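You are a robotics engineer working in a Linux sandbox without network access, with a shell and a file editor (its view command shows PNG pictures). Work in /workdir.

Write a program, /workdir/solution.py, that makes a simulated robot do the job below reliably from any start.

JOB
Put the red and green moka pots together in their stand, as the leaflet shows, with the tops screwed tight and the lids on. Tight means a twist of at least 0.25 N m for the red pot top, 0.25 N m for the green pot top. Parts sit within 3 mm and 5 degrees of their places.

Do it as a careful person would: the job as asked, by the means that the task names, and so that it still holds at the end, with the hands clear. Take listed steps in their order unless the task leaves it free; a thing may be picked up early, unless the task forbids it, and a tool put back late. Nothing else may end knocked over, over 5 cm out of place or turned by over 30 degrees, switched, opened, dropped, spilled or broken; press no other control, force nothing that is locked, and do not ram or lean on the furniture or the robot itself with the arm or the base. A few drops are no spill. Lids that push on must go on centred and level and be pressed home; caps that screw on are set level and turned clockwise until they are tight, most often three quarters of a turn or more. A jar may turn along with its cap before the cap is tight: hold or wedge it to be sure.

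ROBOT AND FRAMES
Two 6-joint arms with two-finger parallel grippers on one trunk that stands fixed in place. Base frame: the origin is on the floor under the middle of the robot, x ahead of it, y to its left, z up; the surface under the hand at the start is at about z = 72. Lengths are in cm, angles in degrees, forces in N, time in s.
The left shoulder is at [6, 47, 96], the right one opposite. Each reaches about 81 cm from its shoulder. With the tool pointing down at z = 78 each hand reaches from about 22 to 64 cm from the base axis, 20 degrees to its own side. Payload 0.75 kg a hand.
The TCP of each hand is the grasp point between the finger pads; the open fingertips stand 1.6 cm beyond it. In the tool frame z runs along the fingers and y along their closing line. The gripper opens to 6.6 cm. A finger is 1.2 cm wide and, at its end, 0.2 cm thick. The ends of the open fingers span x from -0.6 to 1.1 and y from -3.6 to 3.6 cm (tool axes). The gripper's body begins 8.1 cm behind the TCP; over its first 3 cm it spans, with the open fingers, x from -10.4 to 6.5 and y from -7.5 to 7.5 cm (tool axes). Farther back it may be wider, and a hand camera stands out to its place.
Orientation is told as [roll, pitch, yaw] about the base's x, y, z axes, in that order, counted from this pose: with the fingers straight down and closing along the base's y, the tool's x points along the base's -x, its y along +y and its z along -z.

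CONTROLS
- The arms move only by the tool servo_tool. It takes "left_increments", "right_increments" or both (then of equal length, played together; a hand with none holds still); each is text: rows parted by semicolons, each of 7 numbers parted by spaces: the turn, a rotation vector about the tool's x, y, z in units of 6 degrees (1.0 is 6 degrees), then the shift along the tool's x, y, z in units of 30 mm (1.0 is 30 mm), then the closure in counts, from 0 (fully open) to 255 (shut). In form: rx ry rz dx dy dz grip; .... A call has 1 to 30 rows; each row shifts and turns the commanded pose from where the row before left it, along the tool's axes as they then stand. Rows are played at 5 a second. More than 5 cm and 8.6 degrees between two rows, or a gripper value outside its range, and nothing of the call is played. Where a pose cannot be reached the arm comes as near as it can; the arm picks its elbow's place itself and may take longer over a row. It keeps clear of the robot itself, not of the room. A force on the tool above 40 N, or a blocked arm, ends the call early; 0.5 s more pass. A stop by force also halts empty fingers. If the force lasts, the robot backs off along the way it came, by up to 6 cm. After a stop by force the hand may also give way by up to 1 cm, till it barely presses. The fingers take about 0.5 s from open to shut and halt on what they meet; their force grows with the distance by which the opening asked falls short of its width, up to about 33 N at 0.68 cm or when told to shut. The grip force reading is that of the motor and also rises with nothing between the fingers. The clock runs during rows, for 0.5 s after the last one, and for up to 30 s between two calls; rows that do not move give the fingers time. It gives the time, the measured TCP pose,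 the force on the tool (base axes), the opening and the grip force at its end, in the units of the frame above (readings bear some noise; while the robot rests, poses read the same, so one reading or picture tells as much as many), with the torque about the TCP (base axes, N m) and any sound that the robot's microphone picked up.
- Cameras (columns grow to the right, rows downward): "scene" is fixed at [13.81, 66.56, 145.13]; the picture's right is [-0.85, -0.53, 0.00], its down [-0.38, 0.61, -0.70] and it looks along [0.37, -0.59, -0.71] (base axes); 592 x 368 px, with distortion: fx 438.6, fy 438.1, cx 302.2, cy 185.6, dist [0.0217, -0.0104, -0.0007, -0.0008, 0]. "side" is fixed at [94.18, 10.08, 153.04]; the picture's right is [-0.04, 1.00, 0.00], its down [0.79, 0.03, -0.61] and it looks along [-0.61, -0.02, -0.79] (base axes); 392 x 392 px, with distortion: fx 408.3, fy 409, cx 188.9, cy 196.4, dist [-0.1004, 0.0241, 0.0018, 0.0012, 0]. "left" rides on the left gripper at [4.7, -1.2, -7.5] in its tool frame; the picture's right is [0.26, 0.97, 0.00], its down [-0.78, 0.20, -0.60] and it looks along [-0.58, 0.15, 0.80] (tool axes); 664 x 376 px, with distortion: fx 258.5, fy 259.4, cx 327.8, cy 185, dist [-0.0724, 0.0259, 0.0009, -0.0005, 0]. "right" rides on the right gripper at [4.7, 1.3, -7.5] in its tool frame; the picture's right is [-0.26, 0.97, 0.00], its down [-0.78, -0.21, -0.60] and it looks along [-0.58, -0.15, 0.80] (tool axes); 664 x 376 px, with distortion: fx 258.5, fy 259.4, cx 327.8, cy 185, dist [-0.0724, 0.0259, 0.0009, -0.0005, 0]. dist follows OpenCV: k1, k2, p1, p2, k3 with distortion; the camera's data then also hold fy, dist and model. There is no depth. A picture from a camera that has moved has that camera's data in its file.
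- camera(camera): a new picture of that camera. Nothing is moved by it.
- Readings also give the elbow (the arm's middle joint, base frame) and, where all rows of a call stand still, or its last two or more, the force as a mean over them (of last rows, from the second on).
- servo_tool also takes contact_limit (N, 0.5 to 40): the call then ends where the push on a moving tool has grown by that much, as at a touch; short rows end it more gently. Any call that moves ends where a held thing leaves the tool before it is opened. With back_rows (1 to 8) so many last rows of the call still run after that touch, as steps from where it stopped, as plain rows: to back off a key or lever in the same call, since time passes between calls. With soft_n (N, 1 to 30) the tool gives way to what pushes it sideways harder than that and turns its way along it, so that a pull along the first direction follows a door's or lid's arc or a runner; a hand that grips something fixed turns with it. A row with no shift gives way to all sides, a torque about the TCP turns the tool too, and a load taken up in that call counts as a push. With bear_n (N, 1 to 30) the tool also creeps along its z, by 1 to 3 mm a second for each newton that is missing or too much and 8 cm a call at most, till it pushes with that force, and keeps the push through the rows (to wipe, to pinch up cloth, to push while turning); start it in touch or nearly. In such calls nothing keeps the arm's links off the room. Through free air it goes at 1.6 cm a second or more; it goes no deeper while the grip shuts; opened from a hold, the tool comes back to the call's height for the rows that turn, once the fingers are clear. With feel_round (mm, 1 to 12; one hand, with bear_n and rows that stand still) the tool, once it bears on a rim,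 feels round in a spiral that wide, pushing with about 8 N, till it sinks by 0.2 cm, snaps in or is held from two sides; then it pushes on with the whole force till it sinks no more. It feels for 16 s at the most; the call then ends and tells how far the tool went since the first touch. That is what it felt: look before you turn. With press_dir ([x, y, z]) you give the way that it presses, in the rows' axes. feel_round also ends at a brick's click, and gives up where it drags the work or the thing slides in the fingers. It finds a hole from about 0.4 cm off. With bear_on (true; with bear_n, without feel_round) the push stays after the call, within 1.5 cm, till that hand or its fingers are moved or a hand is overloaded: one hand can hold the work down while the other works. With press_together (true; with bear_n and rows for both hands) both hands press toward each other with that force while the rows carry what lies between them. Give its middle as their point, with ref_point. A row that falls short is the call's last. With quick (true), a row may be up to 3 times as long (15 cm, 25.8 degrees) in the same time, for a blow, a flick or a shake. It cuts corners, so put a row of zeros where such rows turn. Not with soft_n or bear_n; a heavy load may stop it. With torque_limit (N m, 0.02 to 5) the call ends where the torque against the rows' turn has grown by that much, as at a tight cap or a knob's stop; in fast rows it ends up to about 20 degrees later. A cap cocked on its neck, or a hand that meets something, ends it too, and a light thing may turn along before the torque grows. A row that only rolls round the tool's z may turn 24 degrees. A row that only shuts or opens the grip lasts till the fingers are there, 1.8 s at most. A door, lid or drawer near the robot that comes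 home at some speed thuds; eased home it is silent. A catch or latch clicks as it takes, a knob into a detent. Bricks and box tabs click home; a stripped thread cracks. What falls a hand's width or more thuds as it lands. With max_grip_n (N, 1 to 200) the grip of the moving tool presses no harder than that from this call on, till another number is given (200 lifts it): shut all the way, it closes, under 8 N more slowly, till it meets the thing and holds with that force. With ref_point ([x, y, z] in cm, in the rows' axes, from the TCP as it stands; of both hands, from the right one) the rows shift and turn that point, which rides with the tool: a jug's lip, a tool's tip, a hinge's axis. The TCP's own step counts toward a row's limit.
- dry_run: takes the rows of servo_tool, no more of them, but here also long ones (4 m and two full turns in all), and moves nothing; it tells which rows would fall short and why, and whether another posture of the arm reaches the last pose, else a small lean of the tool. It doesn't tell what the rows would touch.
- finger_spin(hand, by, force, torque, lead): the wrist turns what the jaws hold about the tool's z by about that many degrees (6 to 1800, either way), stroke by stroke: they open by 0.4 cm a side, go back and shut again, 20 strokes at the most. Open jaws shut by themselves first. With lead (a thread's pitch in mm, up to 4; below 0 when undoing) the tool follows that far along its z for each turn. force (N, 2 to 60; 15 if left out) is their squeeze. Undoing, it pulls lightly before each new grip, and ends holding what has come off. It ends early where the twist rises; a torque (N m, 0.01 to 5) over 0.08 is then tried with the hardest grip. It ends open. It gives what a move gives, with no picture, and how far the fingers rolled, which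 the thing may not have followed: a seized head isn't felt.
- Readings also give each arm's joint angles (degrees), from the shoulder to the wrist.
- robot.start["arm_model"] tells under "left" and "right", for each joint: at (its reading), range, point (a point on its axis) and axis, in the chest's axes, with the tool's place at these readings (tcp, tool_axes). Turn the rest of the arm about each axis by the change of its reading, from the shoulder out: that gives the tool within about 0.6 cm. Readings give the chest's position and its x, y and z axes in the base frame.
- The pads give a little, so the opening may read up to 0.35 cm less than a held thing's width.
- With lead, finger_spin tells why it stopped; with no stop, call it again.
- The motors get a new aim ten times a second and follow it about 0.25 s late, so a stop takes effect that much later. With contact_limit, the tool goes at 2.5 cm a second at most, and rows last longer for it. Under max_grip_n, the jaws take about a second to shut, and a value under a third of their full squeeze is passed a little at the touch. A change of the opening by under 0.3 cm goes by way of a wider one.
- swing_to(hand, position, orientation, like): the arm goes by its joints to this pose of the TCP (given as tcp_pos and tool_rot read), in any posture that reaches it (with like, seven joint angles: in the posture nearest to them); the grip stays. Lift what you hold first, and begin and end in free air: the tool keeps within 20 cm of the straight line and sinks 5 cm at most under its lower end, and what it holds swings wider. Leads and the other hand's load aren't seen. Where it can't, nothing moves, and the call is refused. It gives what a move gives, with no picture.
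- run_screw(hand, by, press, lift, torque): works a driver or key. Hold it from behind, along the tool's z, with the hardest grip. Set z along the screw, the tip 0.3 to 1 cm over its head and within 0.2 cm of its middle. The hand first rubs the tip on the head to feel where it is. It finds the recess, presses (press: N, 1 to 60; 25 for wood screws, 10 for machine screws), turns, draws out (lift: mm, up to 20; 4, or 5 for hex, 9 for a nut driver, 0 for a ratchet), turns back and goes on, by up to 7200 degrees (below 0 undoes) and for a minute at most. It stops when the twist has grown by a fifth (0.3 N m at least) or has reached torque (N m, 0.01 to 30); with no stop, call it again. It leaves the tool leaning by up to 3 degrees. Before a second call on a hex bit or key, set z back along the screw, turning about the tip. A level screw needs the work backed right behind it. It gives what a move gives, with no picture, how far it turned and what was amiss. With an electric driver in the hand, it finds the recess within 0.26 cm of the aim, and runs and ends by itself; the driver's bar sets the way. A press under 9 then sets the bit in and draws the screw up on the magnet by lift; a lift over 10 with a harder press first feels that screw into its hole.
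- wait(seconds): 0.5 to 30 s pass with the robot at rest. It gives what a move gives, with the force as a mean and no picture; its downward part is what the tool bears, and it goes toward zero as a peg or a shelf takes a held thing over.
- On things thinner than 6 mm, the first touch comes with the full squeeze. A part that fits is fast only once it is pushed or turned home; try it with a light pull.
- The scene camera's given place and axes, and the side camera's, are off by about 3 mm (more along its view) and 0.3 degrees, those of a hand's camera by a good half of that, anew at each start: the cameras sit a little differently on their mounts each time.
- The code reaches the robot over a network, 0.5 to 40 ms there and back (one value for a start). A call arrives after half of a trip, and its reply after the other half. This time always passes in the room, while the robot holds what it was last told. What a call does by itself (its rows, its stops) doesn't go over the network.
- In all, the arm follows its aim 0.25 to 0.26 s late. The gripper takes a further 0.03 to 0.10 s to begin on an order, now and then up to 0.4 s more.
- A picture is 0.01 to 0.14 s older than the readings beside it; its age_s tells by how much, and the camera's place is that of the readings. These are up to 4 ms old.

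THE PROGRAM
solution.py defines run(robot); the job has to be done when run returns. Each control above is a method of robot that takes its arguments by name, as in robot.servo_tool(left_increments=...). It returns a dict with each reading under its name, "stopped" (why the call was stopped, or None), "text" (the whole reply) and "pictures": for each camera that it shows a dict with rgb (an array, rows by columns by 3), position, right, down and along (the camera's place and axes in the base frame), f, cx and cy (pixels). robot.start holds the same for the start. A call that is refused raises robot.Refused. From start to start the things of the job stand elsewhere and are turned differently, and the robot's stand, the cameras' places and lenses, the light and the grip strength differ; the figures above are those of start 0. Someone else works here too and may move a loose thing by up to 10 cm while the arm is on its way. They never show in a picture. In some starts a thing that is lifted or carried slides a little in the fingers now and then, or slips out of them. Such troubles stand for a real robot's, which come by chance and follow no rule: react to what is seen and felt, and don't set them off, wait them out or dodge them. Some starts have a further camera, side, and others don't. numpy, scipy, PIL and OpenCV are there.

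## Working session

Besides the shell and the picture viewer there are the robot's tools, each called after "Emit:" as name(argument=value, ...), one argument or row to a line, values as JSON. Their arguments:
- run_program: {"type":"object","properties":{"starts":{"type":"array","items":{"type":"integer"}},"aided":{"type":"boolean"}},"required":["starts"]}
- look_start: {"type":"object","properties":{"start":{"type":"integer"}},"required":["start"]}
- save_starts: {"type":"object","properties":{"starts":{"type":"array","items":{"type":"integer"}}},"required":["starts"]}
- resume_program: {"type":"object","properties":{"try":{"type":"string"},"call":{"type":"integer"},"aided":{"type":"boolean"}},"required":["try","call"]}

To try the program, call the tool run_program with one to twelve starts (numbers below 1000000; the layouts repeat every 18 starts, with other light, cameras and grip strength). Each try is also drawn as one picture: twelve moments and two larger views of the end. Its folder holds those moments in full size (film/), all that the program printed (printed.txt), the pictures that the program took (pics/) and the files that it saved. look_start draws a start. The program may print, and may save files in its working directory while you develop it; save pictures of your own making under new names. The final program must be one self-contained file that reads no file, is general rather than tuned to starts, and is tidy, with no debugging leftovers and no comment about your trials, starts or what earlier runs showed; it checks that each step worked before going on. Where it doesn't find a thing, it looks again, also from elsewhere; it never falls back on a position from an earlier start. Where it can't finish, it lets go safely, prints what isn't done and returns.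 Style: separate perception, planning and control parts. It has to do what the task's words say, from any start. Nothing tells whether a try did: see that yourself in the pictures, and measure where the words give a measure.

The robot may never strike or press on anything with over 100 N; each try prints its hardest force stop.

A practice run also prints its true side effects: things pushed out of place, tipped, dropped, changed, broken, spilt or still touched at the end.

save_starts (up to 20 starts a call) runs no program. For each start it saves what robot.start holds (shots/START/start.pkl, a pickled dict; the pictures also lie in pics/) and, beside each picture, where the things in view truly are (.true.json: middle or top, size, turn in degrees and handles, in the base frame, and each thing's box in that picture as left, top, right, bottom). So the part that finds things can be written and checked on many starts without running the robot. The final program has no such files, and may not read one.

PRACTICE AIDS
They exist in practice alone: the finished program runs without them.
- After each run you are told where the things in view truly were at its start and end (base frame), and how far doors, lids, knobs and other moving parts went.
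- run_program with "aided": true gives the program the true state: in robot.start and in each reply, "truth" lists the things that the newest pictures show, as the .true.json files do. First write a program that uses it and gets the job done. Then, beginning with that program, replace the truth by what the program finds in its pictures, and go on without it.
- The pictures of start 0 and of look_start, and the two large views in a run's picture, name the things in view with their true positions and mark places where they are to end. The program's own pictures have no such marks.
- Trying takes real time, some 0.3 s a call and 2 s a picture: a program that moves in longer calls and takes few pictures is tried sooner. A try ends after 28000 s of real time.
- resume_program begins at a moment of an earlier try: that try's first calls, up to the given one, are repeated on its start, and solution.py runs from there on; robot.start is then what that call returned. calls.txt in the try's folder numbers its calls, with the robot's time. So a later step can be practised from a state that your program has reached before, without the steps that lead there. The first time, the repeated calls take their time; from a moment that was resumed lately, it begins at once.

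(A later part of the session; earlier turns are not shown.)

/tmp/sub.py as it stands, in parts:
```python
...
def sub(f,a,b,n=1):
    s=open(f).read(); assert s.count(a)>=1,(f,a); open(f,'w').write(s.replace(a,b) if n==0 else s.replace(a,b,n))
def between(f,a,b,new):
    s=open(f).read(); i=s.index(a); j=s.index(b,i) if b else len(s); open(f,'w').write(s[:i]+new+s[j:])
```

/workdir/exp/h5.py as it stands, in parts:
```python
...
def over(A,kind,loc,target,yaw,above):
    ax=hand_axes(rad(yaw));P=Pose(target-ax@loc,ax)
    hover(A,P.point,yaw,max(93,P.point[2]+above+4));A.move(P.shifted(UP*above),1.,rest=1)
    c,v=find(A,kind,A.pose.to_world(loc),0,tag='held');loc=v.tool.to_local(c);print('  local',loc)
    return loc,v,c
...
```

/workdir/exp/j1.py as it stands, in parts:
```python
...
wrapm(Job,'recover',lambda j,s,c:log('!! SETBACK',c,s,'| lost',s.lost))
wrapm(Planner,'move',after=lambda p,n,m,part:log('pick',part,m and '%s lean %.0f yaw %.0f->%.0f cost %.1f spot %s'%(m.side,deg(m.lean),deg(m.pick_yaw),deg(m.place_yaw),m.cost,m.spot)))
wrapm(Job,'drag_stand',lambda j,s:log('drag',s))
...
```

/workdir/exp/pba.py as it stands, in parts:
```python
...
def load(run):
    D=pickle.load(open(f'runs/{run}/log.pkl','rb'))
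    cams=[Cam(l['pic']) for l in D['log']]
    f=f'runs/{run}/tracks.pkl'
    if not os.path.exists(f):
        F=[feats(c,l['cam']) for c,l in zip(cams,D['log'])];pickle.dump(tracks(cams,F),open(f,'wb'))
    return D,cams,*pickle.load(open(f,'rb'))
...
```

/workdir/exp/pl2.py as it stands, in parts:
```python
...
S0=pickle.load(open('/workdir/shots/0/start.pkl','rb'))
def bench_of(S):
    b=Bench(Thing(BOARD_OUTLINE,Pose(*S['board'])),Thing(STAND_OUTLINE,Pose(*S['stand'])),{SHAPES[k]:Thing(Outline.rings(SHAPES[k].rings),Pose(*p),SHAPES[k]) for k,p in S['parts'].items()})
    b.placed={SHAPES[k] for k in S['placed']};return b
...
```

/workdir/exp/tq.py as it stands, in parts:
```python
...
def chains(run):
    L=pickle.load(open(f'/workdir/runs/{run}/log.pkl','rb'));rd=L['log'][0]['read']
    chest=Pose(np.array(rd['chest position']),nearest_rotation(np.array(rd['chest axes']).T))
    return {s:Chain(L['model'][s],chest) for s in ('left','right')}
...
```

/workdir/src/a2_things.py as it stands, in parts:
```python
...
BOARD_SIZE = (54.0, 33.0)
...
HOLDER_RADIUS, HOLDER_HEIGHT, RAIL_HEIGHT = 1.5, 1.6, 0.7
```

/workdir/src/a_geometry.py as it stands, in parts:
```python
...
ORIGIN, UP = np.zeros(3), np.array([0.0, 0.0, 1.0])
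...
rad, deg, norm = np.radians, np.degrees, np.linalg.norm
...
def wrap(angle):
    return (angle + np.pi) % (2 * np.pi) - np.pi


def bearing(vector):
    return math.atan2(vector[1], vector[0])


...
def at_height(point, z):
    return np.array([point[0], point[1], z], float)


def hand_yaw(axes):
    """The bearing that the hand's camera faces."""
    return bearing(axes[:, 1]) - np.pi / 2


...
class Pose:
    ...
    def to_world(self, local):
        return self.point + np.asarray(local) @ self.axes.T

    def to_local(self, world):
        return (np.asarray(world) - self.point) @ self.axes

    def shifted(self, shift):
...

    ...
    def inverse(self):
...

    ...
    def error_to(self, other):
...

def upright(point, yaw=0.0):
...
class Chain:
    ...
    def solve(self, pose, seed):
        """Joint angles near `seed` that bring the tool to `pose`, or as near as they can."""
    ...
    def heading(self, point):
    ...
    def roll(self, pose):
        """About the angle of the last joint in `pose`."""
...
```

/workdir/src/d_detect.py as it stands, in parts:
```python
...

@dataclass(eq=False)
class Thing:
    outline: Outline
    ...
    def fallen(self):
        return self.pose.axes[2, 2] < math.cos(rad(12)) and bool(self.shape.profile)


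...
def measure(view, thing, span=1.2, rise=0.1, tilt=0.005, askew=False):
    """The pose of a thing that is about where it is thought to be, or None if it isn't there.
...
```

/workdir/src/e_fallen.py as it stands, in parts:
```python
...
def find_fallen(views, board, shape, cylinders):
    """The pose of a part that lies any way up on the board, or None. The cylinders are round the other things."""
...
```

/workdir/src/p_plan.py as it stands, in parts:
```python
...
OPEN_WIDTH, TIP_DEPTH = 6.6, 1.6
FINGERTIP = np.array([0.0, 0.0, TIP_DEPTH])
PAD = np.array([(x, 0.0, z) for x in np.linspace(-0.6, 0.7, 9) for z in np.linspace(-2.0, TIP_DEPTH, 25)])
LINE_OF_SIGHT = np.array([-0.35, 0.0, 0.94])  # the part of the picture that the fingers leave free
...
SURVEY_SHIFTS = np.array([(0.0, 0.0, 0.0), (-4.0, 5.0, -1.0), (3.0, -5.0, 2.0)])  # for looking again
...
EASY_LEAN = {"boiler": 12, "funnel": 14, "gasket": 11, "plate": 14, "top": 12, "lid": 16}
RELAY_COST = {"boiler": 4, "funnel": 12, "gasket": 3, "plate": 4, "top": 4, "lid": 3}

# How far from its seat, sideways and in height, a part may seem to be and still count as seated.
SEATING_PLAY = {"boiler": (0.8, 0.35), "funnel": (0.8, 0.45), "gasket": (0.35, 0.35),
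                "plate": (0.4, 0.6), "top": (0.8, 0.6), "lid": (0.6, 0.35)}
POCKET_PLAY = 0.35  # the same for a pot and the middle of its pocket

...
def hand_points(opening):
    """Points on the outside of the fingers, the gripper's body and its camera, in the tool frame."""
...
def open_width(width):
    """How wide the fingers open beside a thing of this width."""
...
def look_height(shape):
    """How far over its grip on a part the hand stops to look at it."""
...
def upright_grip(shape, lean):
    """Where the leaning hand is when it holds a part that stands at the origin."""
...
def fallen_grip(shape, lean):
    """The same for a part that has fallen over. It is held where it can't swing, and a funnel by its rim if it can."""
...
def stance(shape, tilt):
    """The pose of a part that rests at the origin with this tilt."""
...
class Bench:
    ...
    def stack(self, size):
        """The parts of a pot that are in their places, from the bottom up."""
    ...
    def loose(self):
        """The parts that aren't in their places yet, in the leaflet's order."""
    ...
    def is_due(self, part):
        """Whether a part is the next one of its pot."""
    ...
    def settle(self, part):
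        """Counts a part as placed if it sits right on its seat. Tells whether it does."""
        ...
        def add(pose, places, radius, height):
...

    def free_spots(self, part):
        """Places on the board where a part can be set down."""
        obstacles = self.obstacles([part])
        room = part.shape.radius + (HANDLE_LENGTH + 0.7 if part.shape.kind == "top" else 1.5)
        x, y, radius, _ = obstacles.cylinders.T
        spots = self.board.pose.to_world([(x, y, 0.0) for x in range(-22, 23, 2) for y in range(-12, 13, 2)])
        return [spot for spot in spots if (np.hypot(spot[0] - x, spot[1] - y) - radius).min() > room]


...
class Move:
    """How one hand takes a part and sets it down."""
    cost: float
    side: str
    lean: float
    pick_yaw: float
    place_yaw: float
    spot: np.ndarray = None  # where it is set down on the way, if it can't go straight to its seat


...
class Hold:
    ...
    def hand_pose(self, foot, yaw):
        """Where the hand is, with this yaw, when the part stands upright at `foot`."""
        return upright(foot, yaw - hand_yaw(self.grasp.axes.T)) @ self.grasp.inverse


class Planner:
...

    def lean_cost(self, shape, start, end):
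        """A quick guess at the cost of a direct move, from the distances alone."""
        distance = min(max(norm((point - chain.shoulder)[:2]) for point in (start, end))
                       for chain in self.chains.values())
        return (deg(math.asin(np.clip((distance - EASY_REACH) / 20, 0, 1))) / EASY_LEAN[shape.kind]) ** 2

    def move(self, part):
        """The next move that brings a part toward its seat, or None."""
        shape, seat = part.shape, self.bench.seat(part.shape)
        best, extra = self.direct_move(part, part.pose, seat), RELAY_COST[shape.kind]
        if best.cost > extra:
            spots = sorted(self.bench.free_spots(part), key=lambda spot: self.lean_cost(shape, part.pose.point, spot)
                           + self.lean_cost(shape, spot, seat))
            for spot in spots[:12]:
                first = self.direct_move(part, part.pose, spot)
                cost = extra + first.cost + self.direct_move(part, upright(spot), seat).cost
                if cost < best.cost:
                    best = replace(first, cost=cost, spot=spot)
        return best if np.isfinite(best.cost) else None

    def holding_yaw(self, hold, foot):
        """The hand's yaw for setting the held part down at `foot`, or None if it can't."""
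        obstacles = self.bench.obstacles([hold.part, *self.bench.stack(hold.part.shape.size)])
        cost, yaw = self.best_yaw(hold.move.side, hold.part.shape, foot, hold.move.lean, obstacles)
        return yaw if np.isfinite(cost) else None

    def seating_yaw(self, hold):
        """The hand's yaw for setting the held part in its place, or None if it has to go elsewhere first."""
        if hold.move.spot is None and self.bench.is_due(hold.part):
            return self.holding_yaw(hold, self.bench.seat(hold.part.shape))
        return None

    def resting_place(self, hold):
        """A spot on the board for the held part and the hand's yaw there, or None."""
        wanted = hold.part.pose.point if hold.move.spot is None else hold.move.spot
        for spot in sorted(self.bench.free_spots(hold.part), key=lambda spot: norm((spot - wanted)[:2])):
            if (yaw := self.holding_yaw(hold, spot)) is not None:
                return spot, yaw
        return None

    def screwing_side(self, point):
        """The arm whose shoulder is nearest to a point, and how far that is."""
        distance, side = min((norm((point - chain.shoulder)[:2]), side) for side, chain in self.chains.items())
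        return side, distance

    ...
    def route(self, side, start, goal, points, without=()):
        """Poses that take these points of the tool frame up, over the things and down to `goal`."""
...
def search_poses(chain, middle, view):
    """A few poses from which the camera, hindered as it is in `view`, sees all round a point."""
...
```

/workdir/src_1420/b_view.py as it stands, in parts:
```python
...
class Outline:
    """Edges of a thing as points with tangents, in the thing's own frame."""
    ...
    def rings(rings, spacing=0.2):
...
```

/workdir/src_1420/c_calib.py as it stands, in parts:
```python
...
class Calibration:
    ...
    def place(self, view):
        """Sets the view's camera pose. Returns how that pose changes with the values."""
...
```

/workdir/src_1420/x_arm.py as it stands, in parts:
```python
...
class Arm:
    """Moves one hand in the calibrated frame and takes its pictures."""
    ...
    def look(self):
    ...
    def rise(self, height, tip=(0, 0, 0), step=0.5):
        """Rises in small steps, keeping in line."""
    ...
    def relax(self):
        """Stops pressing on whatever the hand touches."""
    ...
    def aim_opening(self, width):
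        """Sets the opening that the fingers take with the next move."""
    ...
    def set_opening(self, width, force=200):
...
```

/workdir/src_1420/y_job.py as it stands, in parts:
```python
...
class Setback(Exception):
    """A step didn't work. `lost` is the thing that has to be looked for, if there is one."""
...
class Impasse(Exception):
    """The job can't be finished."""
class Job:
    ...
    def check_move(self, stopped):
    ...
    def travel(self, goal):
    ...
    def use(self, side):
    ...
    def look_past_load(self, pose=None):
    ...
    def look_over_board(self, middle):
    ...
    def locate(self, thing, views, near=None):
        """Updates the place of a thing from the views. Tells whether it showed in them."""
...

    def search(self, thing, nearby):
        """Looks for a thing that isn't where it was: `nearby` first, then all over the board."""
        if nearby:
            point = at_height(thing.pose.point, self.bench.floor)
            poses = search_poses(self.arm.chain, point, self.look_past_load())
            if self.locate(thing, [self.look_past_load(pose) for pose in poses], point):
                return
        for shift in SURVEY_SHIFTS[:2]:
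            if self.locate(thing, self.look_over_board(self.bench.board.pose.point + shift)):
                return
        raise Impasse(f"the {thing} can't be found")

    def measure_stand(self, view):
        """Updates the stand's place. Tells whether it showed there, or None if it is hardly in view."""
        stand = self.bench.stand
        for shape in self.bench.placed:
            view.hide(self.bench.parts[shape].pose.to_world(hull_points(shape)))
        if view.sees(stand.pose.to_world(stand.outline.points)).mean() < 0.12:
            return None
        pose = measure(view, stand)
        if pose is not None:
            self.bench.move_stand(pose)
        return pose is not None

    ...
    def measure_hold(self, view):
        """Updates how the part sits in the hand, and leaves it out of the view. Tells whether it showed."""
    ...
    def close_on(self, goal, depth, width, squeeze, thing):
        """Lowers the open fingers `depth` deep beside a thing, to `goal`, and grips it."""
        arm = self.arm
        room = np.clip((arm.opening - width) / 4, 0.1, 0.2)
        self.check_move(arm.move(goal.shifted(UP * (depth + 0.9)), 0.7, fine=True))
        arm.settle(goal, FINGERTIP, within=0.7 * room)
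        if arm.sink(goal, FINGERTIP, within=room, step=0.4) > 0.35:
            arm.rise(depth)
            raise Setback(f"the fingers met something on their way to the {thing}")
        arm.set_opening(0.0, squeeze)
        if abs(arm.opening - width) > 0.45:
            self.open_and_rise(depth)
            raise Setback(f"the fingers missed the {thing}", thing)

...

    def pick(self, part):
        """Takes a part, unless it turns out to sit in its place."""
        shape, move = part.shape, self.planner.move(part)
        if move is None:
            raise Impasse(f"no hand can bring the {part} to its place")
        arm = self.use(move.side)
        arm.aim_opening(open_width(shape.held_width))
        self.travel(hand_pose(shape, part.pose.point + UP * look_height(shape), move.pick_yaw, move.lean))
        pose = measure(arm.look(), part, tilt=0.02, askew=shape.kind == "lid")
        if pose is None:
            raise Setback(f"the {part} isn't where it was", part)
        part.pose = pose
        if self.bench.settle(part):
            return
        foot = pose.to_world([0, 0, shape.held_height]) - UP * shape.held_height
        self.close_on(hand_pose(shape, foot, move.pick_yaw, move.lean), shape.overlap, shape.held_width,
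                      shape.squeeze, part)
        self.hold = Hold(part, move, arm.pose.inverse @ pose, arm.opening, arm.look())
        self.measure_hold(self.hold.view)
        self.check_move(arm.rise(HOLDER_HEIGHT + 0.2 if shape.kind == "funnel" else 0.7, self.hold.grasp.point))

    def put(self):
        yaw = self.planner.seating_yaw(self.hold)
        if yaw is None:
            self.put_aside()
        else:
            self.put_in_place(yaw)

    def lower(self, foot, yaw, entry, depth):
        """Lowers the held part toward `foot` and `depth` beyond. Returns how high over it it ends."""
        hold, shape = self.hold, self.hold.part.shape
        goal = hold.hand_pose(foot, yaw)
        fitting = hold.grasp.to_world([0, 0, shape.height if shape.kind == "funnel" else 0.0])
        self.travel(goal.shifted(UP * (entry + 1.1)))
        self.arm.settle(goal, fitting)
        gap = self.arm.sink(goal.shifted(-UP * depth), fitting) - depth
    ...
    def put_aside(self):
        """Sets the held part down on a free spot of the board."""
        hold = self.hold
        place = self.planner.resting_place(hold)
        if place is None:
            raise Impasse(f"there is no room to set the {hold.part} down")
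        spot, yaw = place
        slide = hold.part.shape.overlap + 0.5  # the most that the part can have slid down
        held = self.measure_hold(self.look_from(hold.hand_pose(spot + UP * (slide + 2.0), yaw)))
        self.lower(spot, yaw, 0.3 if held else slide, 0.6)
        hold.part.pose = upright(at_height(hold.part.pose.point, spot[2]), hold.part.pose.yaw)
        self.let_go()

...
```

```bash
cd /workdir; python3 - <<'E'
import sys;sys.path.insert(0,'exp')
from sub import *
f='src/p_plan.py'
sub(f,'''RELAY_COST = {"boiler": 4, "funnel": 12, "gasket": 3, "plate": 4, "top": 4, "lid": 3}
''','''RELAY_COST = {"boiler": 4, "funnel": 12, "gasket": 3, "plate": 4, "top": 4, "lid": 3}
STEEPEST_LEAN = rad(49)

# The tilts in degrees at which a fallen part may be let go, and their trouble. From 18 it rocks upright by itself.
TILT_COST = {"boiler": {0: 0, 9: 3, 18: 9, 90: 40}, "funnel": {0: 0, 66: 40, 90: 50}, "top": {0: 0, 9: 3, 18: 12, 90: 40}}
''')
sub(f,'''    def free_spots(self, part):''','''    def room_under(self, points):
        """How far the points are over the board, the low things at its ends and the leaflet behind it."""
        x, y, z = self.board.pose.to_local(points).T
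        ends, leaflet = (np.abs(x) - BOARD_SIZE[0] / 2).clip(0, 4), 1.2 * (-y - BOARD_SIZE[1] / 2 - 3.0)
        return (z - np.maximum(ends, leaflet)).min()

    def free_spots(self, part):''')
between(f,'''    lean: float
    pick_yaw''','''@dataclass
class Hold''','''    grip: Pose               # of the hand, with no yaw, if the part stood at the origin
    yaw: float               # of the hand about the part's axis, as it takes the part
    spot: np.ndarray = None  # where the part is set down on the way, if it can't go straight to its seat
    stance: Pose = STANDING  # how it rests there
    rights: bool = False     # whether it has fallen over

    def hand_pose(self, pose):
        return pose @ upright(ORIGIN, self.yaw) @ self.grip


''')
sub(f,"FINGERTIP = np.array([0.0, 0.0, TIP_DEPTH])\n","FINGERTIP, STANDING = UP * TIP_DEPTH, upright(ORIGIN)\n")
between(f,'''        """Where the hand is, with this yaw, when''','''    def lean_cost''','''        """Where the hand is, with this yaw, when the part rests at `foot`."""
        grip = upright(ORIGIN, -hand_yaw(self.grasp.axes.T)) @ self.grasp.inverse
        return upright(foot, yaw) @ self.move.stance @ grip


class Planner:
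    def __init__(self, chains, bench):
        self.chains, self.bench = chains, bench

    def strain(self, side, pose, points, obstacles, least=0.2):
        """The cost of having the hand, given by its points, in this pose with at least that clearance."""
        chain = self.chains[side]
        slack, bend = min(chain.slack(pose), chain.slack(pose.shifted(UP * 10)) + 0.5), deg(chain.bend(pose))
        if slack < 1.3 or not 14 < bend < 112 or abs(chain.roll(pose)) > rad(155):
            return np.inf
        body = pose.to_world(points[points[:, 2] < -3.0])
        clearance = min(obstacles.clearance(pose.to_world(points)), self.bench.room_under(body) - 0.5)
        if clearance < least or obstacles.clearance(body) < 0.2:
            return np.inf
        return np.dot([0.6, 0.04, 3.0], np.maximum([3.0 - slack, 20 - bend, 1.3 - clearance], 0.0) ** 2)

    def best_yaw(self, side, shape, foot, grip, obstacles, handle=None):
        """The cost and the yaw of the best way to have the hand at a part that rests at `foot`."""
        points, best = hand_points(open_width(shape.held_width)), (np.inf, 0.0)
        for offset in sorted(range(-140, 141, 10), key=abs):
            yaw = self.chains[side].heading(foot) + rad(offset)
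            cost = (offset / 90) ** 2 * (1 + (grip.tilt / rad(15)) ** 2)
            if handle is not None:
                askew = abs(wrap(2 * (yaw - handle))) / 2
                cost += (askew / rad(35)) ** 2 if askew < rad(45) else np.inf
            if cost < best[0]:
                best = min(best, (cost + self.strain(side, upright(foot, yaw) @ grip, points, obstacles), yaw))
        return best

    def direct_move(self, part, start, end):
        """The best move of a part from the pose `start` to the point `end` by one hand."""
        shape, bench = part.shape, self.bench
        obstacles = bench.obstacles([part, *bench.stack(shape.size)])
        handle = start.yaw if shape.kind == "top" and start is part.pose else None
        best = Move(np.inf, "", STANDING, 0.0)
        for lean, side in itertools.product(range(0, 46, 3), self.chains):
            cost, grip = (lean / EASY_LEAN[shape.kind]) ** 2, upright_grip(shape, rad(lean))
            if cost < best.cost:
                pick, yaw = self.best_yaw(side, shape, start.point, grip, obstacles, handle)
                cost += pick + self.best_yaw(side, shape, end, grip, obstacles)[0]
                if cost < best.cost:
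                    best = Move(cost, side, grip, yaw)
        return best

    def fallen_picks(self, part):
        """For each hand and each lean from the axis of a fallen part: that lean and the best way to take it so."""
        obstacles, points = self.bench.obstacles([part]), hand_points(open_width(part.shape.held_width))
        most_slant = (open_width(part.shape.held_width) - part.shape.held_width) / 4
        for side, lean in itertools.product(self.chains, rad(np.arange(-141, 142, 3))):
            grip, options = fallen_grip(part.shape, lean), [(np.inf, 0.0)]
            for yaw in rad(np.arange(0, 360, 10)):
                pose = part.pose @ upright(ORIGIN, yaw) @ grip
                if pose.axes[2, 2] < -math.cos(STEEPEST_LEAN) and abs(pose.axes[2, 1]) < most_slant:
                    cost = (pose.tilt / rad(20)) ** 2 + 4 * (pose.axes[2, 1] / most_slant) ** 2
                    options.append((cost + self.strain(side, pose, points, obstacles, least=-0.6), yaw))
            cost, yaw = min(options)
            yield lean, Move(cost, side, grip, yaw, rights=True)

    def righting_move(self, part):
        """The best move that brings a fallen part upright, or at least to lie in another way."""
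        shape, bench, seat = part.shape, self.bench, self.bench.seat(part.shape)
        spots = sorted(bench.free_spots(part), key=lambda spot: norm(spot - seat))
        places = [(RELAY_COST[shape.kind] + 0.1 * norm(spot - seat), spot, bench.obstacles([part])) for spot in spots]
        direct = [(0.0, seat, bench.obstacles([part, *bench.stack(shape.size)]))] * (shape.kind == "funnel")
        options = [(pick.cost + trouble + ((lean - rad(tilt)) / rad(20)) ** 2, tilt, pick)
                   for lean, pick in self.fallen_picks(part) for size, trouble in TILT_COST[shape.kind].items()
                   for tilt in {size, -size} if abs(lean - rad(tilt)) < STEEPEST_LEAN]
        best = Move(np.inf, "", STANDING, 0.0)
        for cost, tilt, pick in sorted(options, key=cost_of):
            rest = stance(shape, rad(tilt))
            for extra, spot, obstacles in places if tilt else direct + places:
                if cost + extra < best.cost - 1.0:
                    extra += self.best_yaw(pick.side, shape, spot, rest @ pick.grip, obstacles)[0]
                    if cost + extra < best.cost:
                        best = replace(pick, cost=cost + extra, spot=None if spot is seat else spot, stance=rest)
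        return best

''')
between(f,'''    def move(self, part):''','''    def screwing_side''','''    def move(self, part):
        """The next move that brings a part toward its seat. Its cost is endless if there is none."""
        if part.fallen:
            return self.righting_move(part)
        shape, seat = part.shape, self.bench.seat(part.shape)
        best, extra = self.direct_move(part, part.pose, seat), RELAY_COST[shape.kind]
        if best.cost > extra:
            spots = sorted(self.bench.free_spots(part), key=lambda spot: self.lean_cost(shape, part.pose.point, spot)
                           + self.lean_cost(shape, spot, seat))
            for spot in spots[:12]:
                first = self.direct_move(part, part.pose, spot)
                cost = extra + first.cost + self.direct_move(part, upright(spot), seat).cost
                if cost < best.cost:
                    best = replace(first, cost=cost, spot=spot)
        return best

    def holding_yaw(self, hold, foot, under=()):
        """The hand's yaw for setting the held part down at `foot`, on the parts `under` it, or None if it can't."""
        move, obstacles = hold.move, self.bench.obstacles([hold.part, *under])
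        cost, yaw = self.best_yaw(move.side, hold.part.shape, foot, move.stance @ move.grip, obstacles)
        return yaw if np.isfinite(cost) else None

    def seating_yaw(self, hold):
        """The hand's yaw for setting the held part in its place, or None if it has to go elsewhere first."""
        shape = hold.part.shape
        if hold.move.spot is None and self.bench.is_due(hold.part):
            return self.holding_yaw(hold, self.bench.seat(shape), self.bench.stack(shape.size))
        return None

    def resting_place(self, hold):
        """A spot on the board for the held part and the hand's yaw there, or None."""
        wanted = hold.part.pose.point if hold.move.spot is None else hold.move.spot
        for spot in sorted(self.bench.free_spots(hold.part), key=lambda spot: norm((spot - wanted)[:2])):
            if (yaw := self.holding_yaw(hold, spot)) is not None:
                return spot, yaw
        return None

''')

f='src/y_job.py'
between(f,'''    def search(self, thing, nearby):''','''    def measure_stand''','''    def locate_fallen(self, thing, views):
        """The same for a part that may have fallen over."""
        if thing.shape is None or not thing.shape.profile:
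            return False
        others = self.bench.obstacles([thing, self.bench.stand])
        pose = find_fallen(views, self.bench.board.pose, thing.shape, others.cylinders)
        thing.pose = pose or thing.pose
        return pose is not None

    def search(self, thing, nearby):
        """Looks for a thing that isn't where it was: `nearby` first, then all over the board."""
        close = []
        if nearby:
            point = at_height(thing.pose.point, self.bench.floor)
            close = [self.look_past_load(pose) for pose in search_poses(self.arm.chain, point, self.look_past_load())]
            if self.locate(thing, close, point):
                return
        for shift in SURVEY_SHIFTS[:2]:
            views = self.look_over_board(self.bench.board.pose.point + shift)
            if self.locate(thing, views) or self.locate_fallen(thing, close + views):
                return
        raise Impasse(f"the {thing} can't be found")

''')
between(f,'''    def pick(self, part):''','''    def put(self):''','''    def pick(self, part):
        move = self.planner.move(part)
        if not np.isfinite(move.cost):
            raise Impasse(f"no hand can bring the {part} to its place")
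        self.use(move.side).aim_opening(open_width(part.shape.held_width))
        if move.rights:
            self.pick_fallen(part, move)
        else:
            self.pick_upright(part, move)

    def pick_upright(self, part, move):
        """Takes a part, unless it turns out to sit in its place."""
        shape, arm = part.shape, self.arm
        self.travel(move.hand_pose(upright(part.pose.point + UP * look_height(shape))))
        pose = measure(arm.look(), part, tilt=0.02, askew=shape.kind == "lid")
        if pose is None:
            raise Setback(f"the {part} isn't where it was", part)
        part.pose = pose
        if self.bench.settle(part):
            return
        foot = pose.to_world([0, 0, shape.held_height]) - UP * shape.held_height
        self.close_on(move.hand_pose(upright(foot)), shape.overlap, shape.held_width, shape.squeeze, part)
        self.hold = Hold(part, move, arm.pose.inverse @ pose, arm.opening, arm.look())
        self.measure_hold(self.hold.view)
        self.check_move(arm.rise(HOLDER_HEIGHT + 0.2 if shape.kind == "funnel" else 0.7, self.hold.grasp.point))

    def pick_fallen(self, part, move):
        shape, arm, goal = part.shape, self.arm, move.hand_pose(part.pose)
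        self.travel(goal.shifted(UP * (shape.radius + 3.0)))
        self.close_on(goal, shape.radius + 1.0, shape.held_width - 0.2, shape.squeeze + 5, part)
        self.hold = Hold(part, move, arm.pose.inverse @ part.pose, arm.opening, arm.look())
        self.check_move(arm.rise(1.5))
        self.hold.view = self.look_past_load()

''')
sub(f,'''            raise Setback(f"the fingers met something on their way to the {thing}")''','''            raise Setback(f"the fingers met something on their way to the {thing}", thing if thing.fallen else None)''')
sub(f,'''        spot, yaw = place
        slide =''','''        if hold.move.rights:
            self.set_down_fallen(*place)
        else:
            self.set_down_upright(*place)

    def set_down_fallen(self, spot, yaw):
        """Lets go, draws the fingers back along their length, clear of any handle, and looks how the part rests."""
        part, arm = self.hold.part, self.arm
        self.lower(spot, yaw, 0.5, 1.0)
        self.hold = None
        arm.relax()
        arm.set_opening(OPEN_WIDTH)
        arm.move(arm.pose.shifted(-6.0 * arm.pose.axes[:, 2]), 0.5, fine=True)
        self.search(part, nearby=True)

    def set_down_upright(self, spot, yaw):
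        hold = self.hold
        slide =''')
sub('src/d_detect.py',"return self.pose.axes[2, 2] < math.cos(rad(12)) and bool(self.shape.profile)","return bool(self.shape and self.shape.profile) and self.pose.axes[2, 2] < math.cos(rad(12))")
sub('exp/j1.py',"m and '%s lean %.0f yaw %.0f->%.0f cost %.1f spot %s'%(m.side,deg(m.lean),deg(m.pick_yaw),deg(m.place_yaw),m.cost,m.spot)","'%s lean %.0f yaw %.0f cost %.1f spot %s'%(m.side,deg(math.atan2(m.grip.axes[0,2],-m.grip.axes[2,2])),deg(m.yaw),m.cost,m.spot),'RIGHTS hand tilt %.0f stance %.0f'%(deg(m.hand_pose(part.pose).tilt),deg(m.stance.tilt)) if m.rights else ''")
E
cat > exp/pl3.py <<'E'
"""random fallen poses: how often can they be righted"""
from pl2 import *
import time
rng=np.random.default_rng(1);kind=sys.argv[1];out=collections.Counter()
for d in sorted(glob.glob('/workdir/runs/03[013]*')):
    try: SS=pickle.load(open(d+'/states.pkl','rb'))
    except Exception: continue
    done=set()
    for n,S in SS.items():
        b=bench_of(S)
        if S['hold'] or not b.loose(): continue
        part=b.loose()[0];sh=part.shape
        if sh.kind!=kind or sh in done: continue
        done.add(sh);rd=dict(S0,arm_model=S['model']);ch={s:Arm(None,rd,s).chain for s in('left','right')};P=Planner(ch,b);ob=b.obstacles([part]);p0=part.pose.point
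        tilt=float(sys.argv[2])
        while True:
            s=rng.uniform()**2;p=at_height(p0*(1-s)+b.seat(sh)*s+rng.normal(0,2.5 if kind=='funnel' else 5,3),b.floor)
            part.pose=upright(p,rng.uniform(0,7))@stance(sh,rad(tilt))
            pts=part.pose.to_world(Outline.rings(sh.profile,.5).points)
            if ob.clearance(pts)>0 and (np.abs(b.board.pose.to_local(p)[:2])<[25,14.5]).all(): break
        t=time.time();m=P.move(part);t=time.time()-t
        if not np.isfinite(m.cost): out['none']+=1;print(d[-3:],sh,'NONE',b.board.pose.to_local(p).round(),'picks',sum(np.isfinite(k.cost) for _,k in P.fallen_picks(part)),'spots',len(b.free_spots(part)),'%.1fs'%t);continue
        a=m.hand_pose(part.pose);h=Hold(part,m,a.inverse@part.pose,0,None);foot=b.seat(sh) if m.spot is None else m.spot
        e=h.hand_pose(foot,P.holding_yaw(h,foot,b.stack(sh.size) if m.spot is None else []));c=ch[m.side]
        q=c.home;worst=0;big=0;J=[]
        for x in P.route(m.side,c.tool,a,hand_points(6))+P.route(m.side,a,e,hand_points(6),[part]):
            q2=c.solve(x,q);big=max(big,deg(np.abs(q2-q)).max());q=q2;worst=max(worst,norm(c.pose(q).error_to(x)*[1,1,1,20,20,20]));J.append(deg(q))
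        k='direct' if m.spot is None else 'tilt %d'%round(deg(m.stance.tilt));out[k]+=1;J=np.abs(J).max(0)
        if len(sys.argv)>3 or worst>.1 or big>20: print(d[-3:],sh,m.side,k,'cost %.0f hand %.0f end %.0f'%(m.cost,deg(a.tilt),deg(math.atan2(*((m.stance@m.grip).axes[[0,2],2]*[1,-1])))),'ik %.1f step %.0f'%(worst,big),J[3:].round(),'%.1fs'%t,flush=True)
print(kind,tilt,dict(out))
E
cd exp; export OMP_NUM_THREADS=1; (timeout 500 python3 pl3.py top 90 > /tmp/a.txt 2>&1; timeout 300 python3 pl3.py funnel 179 >> /tmp/a.txt 2>&1 ) & timeout 250 python3 pl3.py boiler 90 v; timeout 250 python3 pl3.py funnel 65; wait; cat /tmp/a.txt
```

```text
t90 large boiler left tilt 18 cost 32 hand 26 end -48 ik 0.0 step 11 [ 26.  93. 139.] 0.2s
t90 small boiler right tilt 9 cost 20 hand 45 end -36 ik 0.0 step 11 [ 42. 106. 129.] 0.5s
t91 large boiler left tilt 9 cost 23 hand 42 end 39 ik 0.0 step 15 [ 69. 111. 123.] 0.3s
t91 small boiler left tilt 18 cost 28 hand 26 end 48 ik 0.0 step 9 [ 69.  86. 104.] 0.3s
t92 large boiler left tilt 18 cost 31 hand 24 end -48 ik 0.0 step 11 [ 28. 103.  53.] 0.2s
t92 small boiler right tilt 9 cost 18 hand 40 end 42 ik 0.0 step 17 [64. 93. 82.] 0.6s
t93 large boiler left tilt 9 cost 20 hand 39 end 42 ik 0.0 step 22 [ 71.  96. 145.] 0.3s
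t93 small boiler right tilt 0 cost 16 hand 42 end 48 ik 0.0 step 16 [ 63. 112.  94.] 0.7s
t94 large boiler left tilt 18 cost 32 hand 29 end -45 ik 0.0 step 18 [ 44.  98. 160.] 0.2s
t94 small boiler right tilt 90 cost 48 hand 13 end 9 ik 0.0 step 8 [10. 83. 44.] 0.1s
t95 large boiler left tilt 9 cost 21 hand 36 end -45 ik 0.0 step 18 [ 70.  96. 131.] 0.7s
t95 small boiler right tilt 9 cost 22 hand 37 end -45 ik 0.0 step 14 [ 52. 104. 138.] 0.4s
t96 large boiler left tilt 18 cost 28 hand 26 end -48 ik 0.0 step 16 [ 54. 105.  76.] 0.3s
t96 small boiler right tilt 18 cost 24 hand 30 end -42 ik 0.0 step 10 [ 23. 112. 151.] 0.4s
t97 large boiler left tilt 9 cost 17 hand 39 end -42 ik 0.0 step 11 [ 33. 104. 146.] 0.3s
t97 small boiler left tilt 9 cost 20 hand 34 end 48 ik 1.4 step 18 [ 47. 100. 129.] 1.0s
t98 large boiler left tilt 18 cost 27 hand 24 end -48 ik 0.0 step 12 [ 35. 105. 111.] 0.2s
t98 small boiler left tilt 9 cost 19 hand 36 end 45 ik 0.0 step 18 [49. 99. 73.] 0.3s
t99 large boiler left tilt 9 cost 18 hand 33 end -48 ik 0.0 step 15 [ 43.  98. 141.] 0.2s
t99 small boiler left tilt 9 cost 17 hand 45 end 36 ik 0.0 step 10 [ 62. 104.  78.] 0.7s
100 large boiler left tilt 18 cost 29 hand 29 end -45 ik 0.0 step 20 [ 66.  99. 119.] 0.3s
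100 small boiler right tilt 0 cost 17 hand 42 end 48 ik 0.0 step 13 [ 47. 111.  77.] 0.4s
101 large boiler left tilt 9 cost 20 hand 39 end 42 ik 0.0 step 14 [ 67.  93. 135.] 0.4s
101 small boiler right tilt 9 cost 25 hand 46 end 36 ik 1.4 step 22 [ 49. 123.  91.] 0.4s
102 large boiler NONE [14. -4.  0.] picks 0 spots 12 0.2s
102 small boiler left tilt 9 cost 17 hand 45 end 36 ik 0.0 step 12 [ 38. 108.  56.] 0.7s
103 large boiler left tilt 0 cost 16 hand 45 end -45 ik 0.0 step 11 [ 34. 116. 157.] 0.3s
103 small boiler left tilt 9 cost 21 hand 40 end -42 ik 0.0 step 10 [ 37. 112. 141.] 0.5s
104 large boiler left tilt 90 cost 46 hand 6 end 6 ik 0.0 step 6 [ 4. 82. 36.] 0.1s
104 small boiler right tilt 90 cost 57 hand 13 end 9 ik 0.0 step 6 [11. 96. 52.] 0.2s
105 large boiler left tilt 9 cost 22 hand 40 end -42 ik 0.0 step 18 [ 73.  89. 138.] 0.6s
105 small boiler left tilt 18 cost 35 hand 30 end -42 ik 0.0 step 14 [ 31. 116. 100.] 0.5s
106 large boiler left tilt 9 cost 17 hand 39 end -42 ik 0.0 step 14 [ 27.  87. 166.] 0.4s
106 small boiler left tilt 9 cost 18 hand 43 end -39 ik 0.0 step 15 [ 71. 106. 129.] 0.5s
107 large boiler left tilt 9 cost 23 hand 33 end -48 ik 0.0 step 16 [ 63.  95. 117.] 0.3s
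107 small boiler right tilt 0 cost 17 hand 45 end 45 ik 0.0 step 9 [ 42. 109.  59.] 0.3s
108 large boiler left tilt 9 cost 18 hand 39 end -42 ik 0.0 step 13 [ 49. 103. 133.] 0.4s
108 small boiler right tilt 9 cost 23 hand 43 end -39 ik 0.0 step 15 [ 42. 106.  52.] 0.3s
t92 large boiler left tilt 9 cost 20 hand 42 end -39 ik 0.0 step 14 [ 57. 109. 114.] 0.3s
t92 small boiler right tilt 18 cost 26 hand 26 end 48 ik 0.0 step 10 [ 56. 102.  79.] 0.3s
110 large boiler left tilt 9 cost 19 hand 39 end 42 ik 0.0 step 14 [ 65. 111. 102.] 0.2s
110 small boiler left tilt 90 cost 48 hand 0 end 0 ik 0.0 step 10 [ 0. 96. 52.] 0.2s
112 large boiler left tilt 90 cost 50 hand 12 end 12 ik 0.0 step 9 [10. 82. 42.] 0.1s
112 small boiler left tilt 9 cost 23 hand 46 end -36 ik 1.3 step 13 [42. 83. 77.] 0.4s
113 large boiler left tilt 9 cost 20 hand 39 end 42 ik 0.0 step 14 [ 72.  98. 125.] 0.3s
113 small boiler left tilt 9 cost 24 hand 34 end 48 ik 0.0 step 12 [ 66.  93. 100.] 0.3s
114 large boiler left tilt 18 cost 24 hand 27 end -45 ik 0.0 step 16 [ 49. 108. 118.] 0.3s
114 small boiler right tilt 9 cost 17 hand 36 end 45 ik 0.0 step 7 [ 39. 105.  54.] 0.6s
115 large boiler left tilt 9 cost 20 hand 39 end 42 ik 0.0 step 13 [ 61. 116.  98.] 0.2s
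115 small boiler right tilt 18 cost 32 hand 31 end 48 ik 0.0 step 12 [ 46. 101.  60.] 0.3s
117 large boiler left tilt 9 cost 20 hand 39 end 42 ik 0.0 step 20 [ 70.  95. 141.] 0.3s
117 small boiler right tilt 18 cost 30 hand 31 end 42 ik 0.0 step 10 [ 62.  92. 110.] 0.3s
118 large boiler left tilt 90 cost 61 hand 29 end -27 ik 0.0 step 8 [21. 86. 51.] 0.1s
118 small boiler left tilt 9 cost 23 hand 33 end 48 ik 0.0 step 10 [ 70.  85. 116.] 0.6s
119 large boiler left tilt 0 cost 17 hand 48 end -42 ik 0.0 step 12 [ 35.  92. 155.] 0.6s
119 small boiler left tilt 9 cost 21 hand 36 end -45 ik 0.0 step 9 [ 30.  96. 134.] 1.3s
boiler 90.0 {'tilt 18': 13, 'tilt 9': 31, 'tilt 0': 5, 'tilt 90': 6, 'none': 1}
t97 small funnel left direct cost 17 hand 22 end 45 ik 0.0 step 20 [ 67.  87. 119.] 0.2s
t98 large funnel NONE [ -1. -14.  -0.] picks 0 spots 39 0.1s
t99 small funnel NONE [-17.  -5.   0.] picks 0 spots 59 0.2s
112 large funnel NONE [ 2. -8. -0.] picks 0 spots 30 0.1s
funnel 65.0 {'direct': 31, 'tilt 66': 21, 'none': 3}
104 small top NONE [-20.  -6.   0.] picks 0 spots 51 0.1s
117 large top left tilt 18 cost 30 hand 24 end 48 ik 0.0 step 22 [ 75. 106. 151.] 0.2s
top 90.0 {'tilt 18': 10, 'tilt 90': 18, 'tilt 0': 8, 'tilt 9': 17, 'none': 1}
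t90 large funnel left tilt 90 cost 81 hand 46 end -45 ik 0.5 step 12 [ 40. 103. 125.] 0.5s
t90 small funnel NONE [-18.  -7.   0.] picks 0 spots 49 0.1s
t91 large funnel NONE [-8. -4. -0.] picks 0 spots 48 0.1s
t91 small funnel NONE [ 2. -8. -0.] picks 2 spots 58 0.4s
t92 large funnel right tilt 90 cost 89 hand 48 end -42 ik 4.1 step 16 [ 49.  89. 108.] 0.6s
t93 large funnel NONE [-2. -7. -0.] picks 0 spots 42 0.1s
t94 large funnel NONE [-3. -9.  0.] picks 0 spots 30 0.1s
t95 large funnel NONE [-7. -7.  0.] picks 0 spots 45 0.1s
t95 small funnel NONE [ 5. -6. -0.] picks 2 spots 52 0.3s
t96 large funnel NONE [-16.  -3.  -0.] picks 0 spots 58 0.1s
t97 large funnel left tilt 90 cost 84 hand 42 end -48 ik 0.2 step 14 [ 43. 100. 111.] 0.2s
t97 small funnel NONE [18. -0.  0.] picks 0 spots 67 0.2s
t99 small funnel NONE [-24.  -8.   0.] picks 0 spots 59 0.1s
101 large funnel NONE [ 1. -7.  0.] picks 0 spots 46 0.1s
102 large funnel NONE [ 7. -7.  0.] picks 0 spots 30 0.1s
102 small funnel NONE [10. -6.  0.] picks 2 spots 43 0.3s
103 small funnel NONE [-22.  -6.  -0.] picks 0 spots 48 0.1s
105 large funnel left tilt 90 cost 83 hand 49 end -42 ik 0.7 step 16 [ 37. 113. 137.] 0.6s
107 large funnel NONE [-10.  -4.   0.] picks 0 spots 35 0.1s
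108 large funnel NONE [24. -8. -0.] picks 0 spots 32 0.1s
108 small funnel NONE [-20. -11.   0.] picks 1 spots 50 0.1s
t92 small funnel right tilt 90 cost 78 hand 41 end 48 ik 2.1 step 13 [ 54.  92. 109.] 0.8s
110 small funnel right tilt 90 cost 83 hand 49 end -42 ik 3.1 step 13 [54. 84. 89.] 0.9s
112 small funnel left tilt 90 cost 89 hand 49 end -42 ik 2.3 step 15 [ 46.  94. 117.] 0.5s
113 large funnel right tilt 90 cost 92 hand 42 end -48 ik 1.0 step 13 [ 55. 114. 106.] 0.2s
113 small funnel NONE [  1. -11.  -0.] picks 2 spots 52 0.3s
114 large funnel NONE [-13.  -5.  -0.] picks 0 spots 65 0.1s
115 large funnel NONE [ 0. -5.  0.] picks 0 spots 51 0.1s
115 small funnel NONE [16. -2.  0.] picks 0 spots 68 0.2s
117 small funnel NONE [-15.  -6.   0.] picks 0 spots 57 0.1s
119 large funnel left tilt 90 cost 83 hand 48 end -42 ik 2.9 step 14 [ 51.  91. 105.] 0.3s
funnel 179.0 {'tilt 90': 33, 'none': 22}
```

```bash
cd /workdir; sed -i 's/66: 40, 90: 50/66: 40, 100: 50/' src/p_plan.py; cat > exp/pl4.py <<'E'
"""random fallen poses: chains of moves until upright"""
from pl2 import *
import time
rng=np.random.default_rng(1);kind=sys.argv[1];out=collections.Counter()
for d in sorted(glob.glob('/workdir/runs/03[013]*'))*2:
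    try: SS=pickle.load(open(d+'/states.pkl','rb'))
    except Exception: continue
    done=set()
    for n,S in SS.items():
        b=bench_of(S)
        if S['hold'] or not b.loose(): continue
        part=b.loose()[0];sh=part.shape
        if sh.kind!=kind or sh in done: continue
        done.add(sh);rd=dict(S0,arm_model=S['model']);ch={s:Arm(None,rd,s).chain for s in('left','right')};P=Planner(ch,b);ob=b.obstacles([part]);p0=part.pose.point
        tilt=float(sys.argv[2])
        while True:
            s=rng.uniform()**2;p=at_height(p0*(1-s)+b.seat(sh)*s+rng.normal(0,2.5 if kind=='funnel' else 5,3),b.floor)
            part.pose=upright(p,rng.uniform(0,7))@stance(sh,rad(tilt))
            pts=part.pose.to_world(Outline.rings(sh.profile,.5).points)
            if ob.clearance(pts)>0 and (np.abs(b.board.pose.to_local(p)[:2])<[25,14.5]).all(): break
        res='loop'
        for k in range(5):
            m=P.move(part)
            if not np.isfinite(m.cost): res='none%d'%k;break
            if m.stance.tilt<rad(30): res='ok%d'%(k+1);break
            a=m.hand_pose(part.pose);h=Hold(part,m,a.inverse@part.pose,0,None)
            spot,yaw=P.resting_place(h);e=h.hand_pose(spot,yaw)@h.grasp
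            part.pose=upright(spot,bearing(e.axes[:,2]))@stance(sh,rad(65 if kind=='funnel' else 90))
        out[res]+=1
print(kind,tilt,dict(out))
E
cd exp; export OMP_NUM_THREADS=1; (python3 pl4.py top 90;python3 pl4.py funnel 179) & python3 pl4.py boiler 90; python3 pl4.py funnel 65; wait
```

```text
top 90.0 {'ok1': 79, 'ok2': 13, 'loop': 15, 'none0': 1}
boiler 90.0 {'ok1': 98, 'ok2': 12, 'none0': 1, 'loop': 1}
funnel 65.0 {'ok1': 68, 'ok2': 29, 'none0': 3, 'loop': 8, 'ok3': 2}
funnel 179.0 {'ok3': 11, 'none0': 31, 'ok2': 66, 'loop': 2}
```

```bash
cd /workdir; ls; cat src/ORDER; wc -l src/*; cat build.sh
```

```text
build.sh
exp
final_1300.py
mont.py
pics
runs
shots
solution.py
src
src_0700
src_0800
src_0905
src_1235
src_1300
src_1350
src_1420
start0
v
src/a_geometry.py src/a2_things.py src/b_view.py src/c_calib.py src/d_detect.py src/e_fallen.py src/p_plan.py src/x_arm.py src/y_job.py
     1 src/ORDER
    72 src/a2_things.py
   195 src/a_geometry.py
   219 src/b_view.py
   171 src/c_calib.py
   293 src/d_detect.py
   124 src/e_fallen.py
   487 src/p_plan.py
   246 src/x_arm.py
   507 src/y_job.py
  2315 total
#!/bin/bash
cd /workdir
CORE=$(ls src/*.py | sort -V | tr '\n' ' ')
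case "$1" in
 core) cat $(cat src/ORDER) exp/dbg.py "${@:2}" > solution.py;;
 final) cat $(cat src/ORDER) > solution.py;;
esac
python3 -c "import ast;ast.parse(open('solution.py').read())"
```

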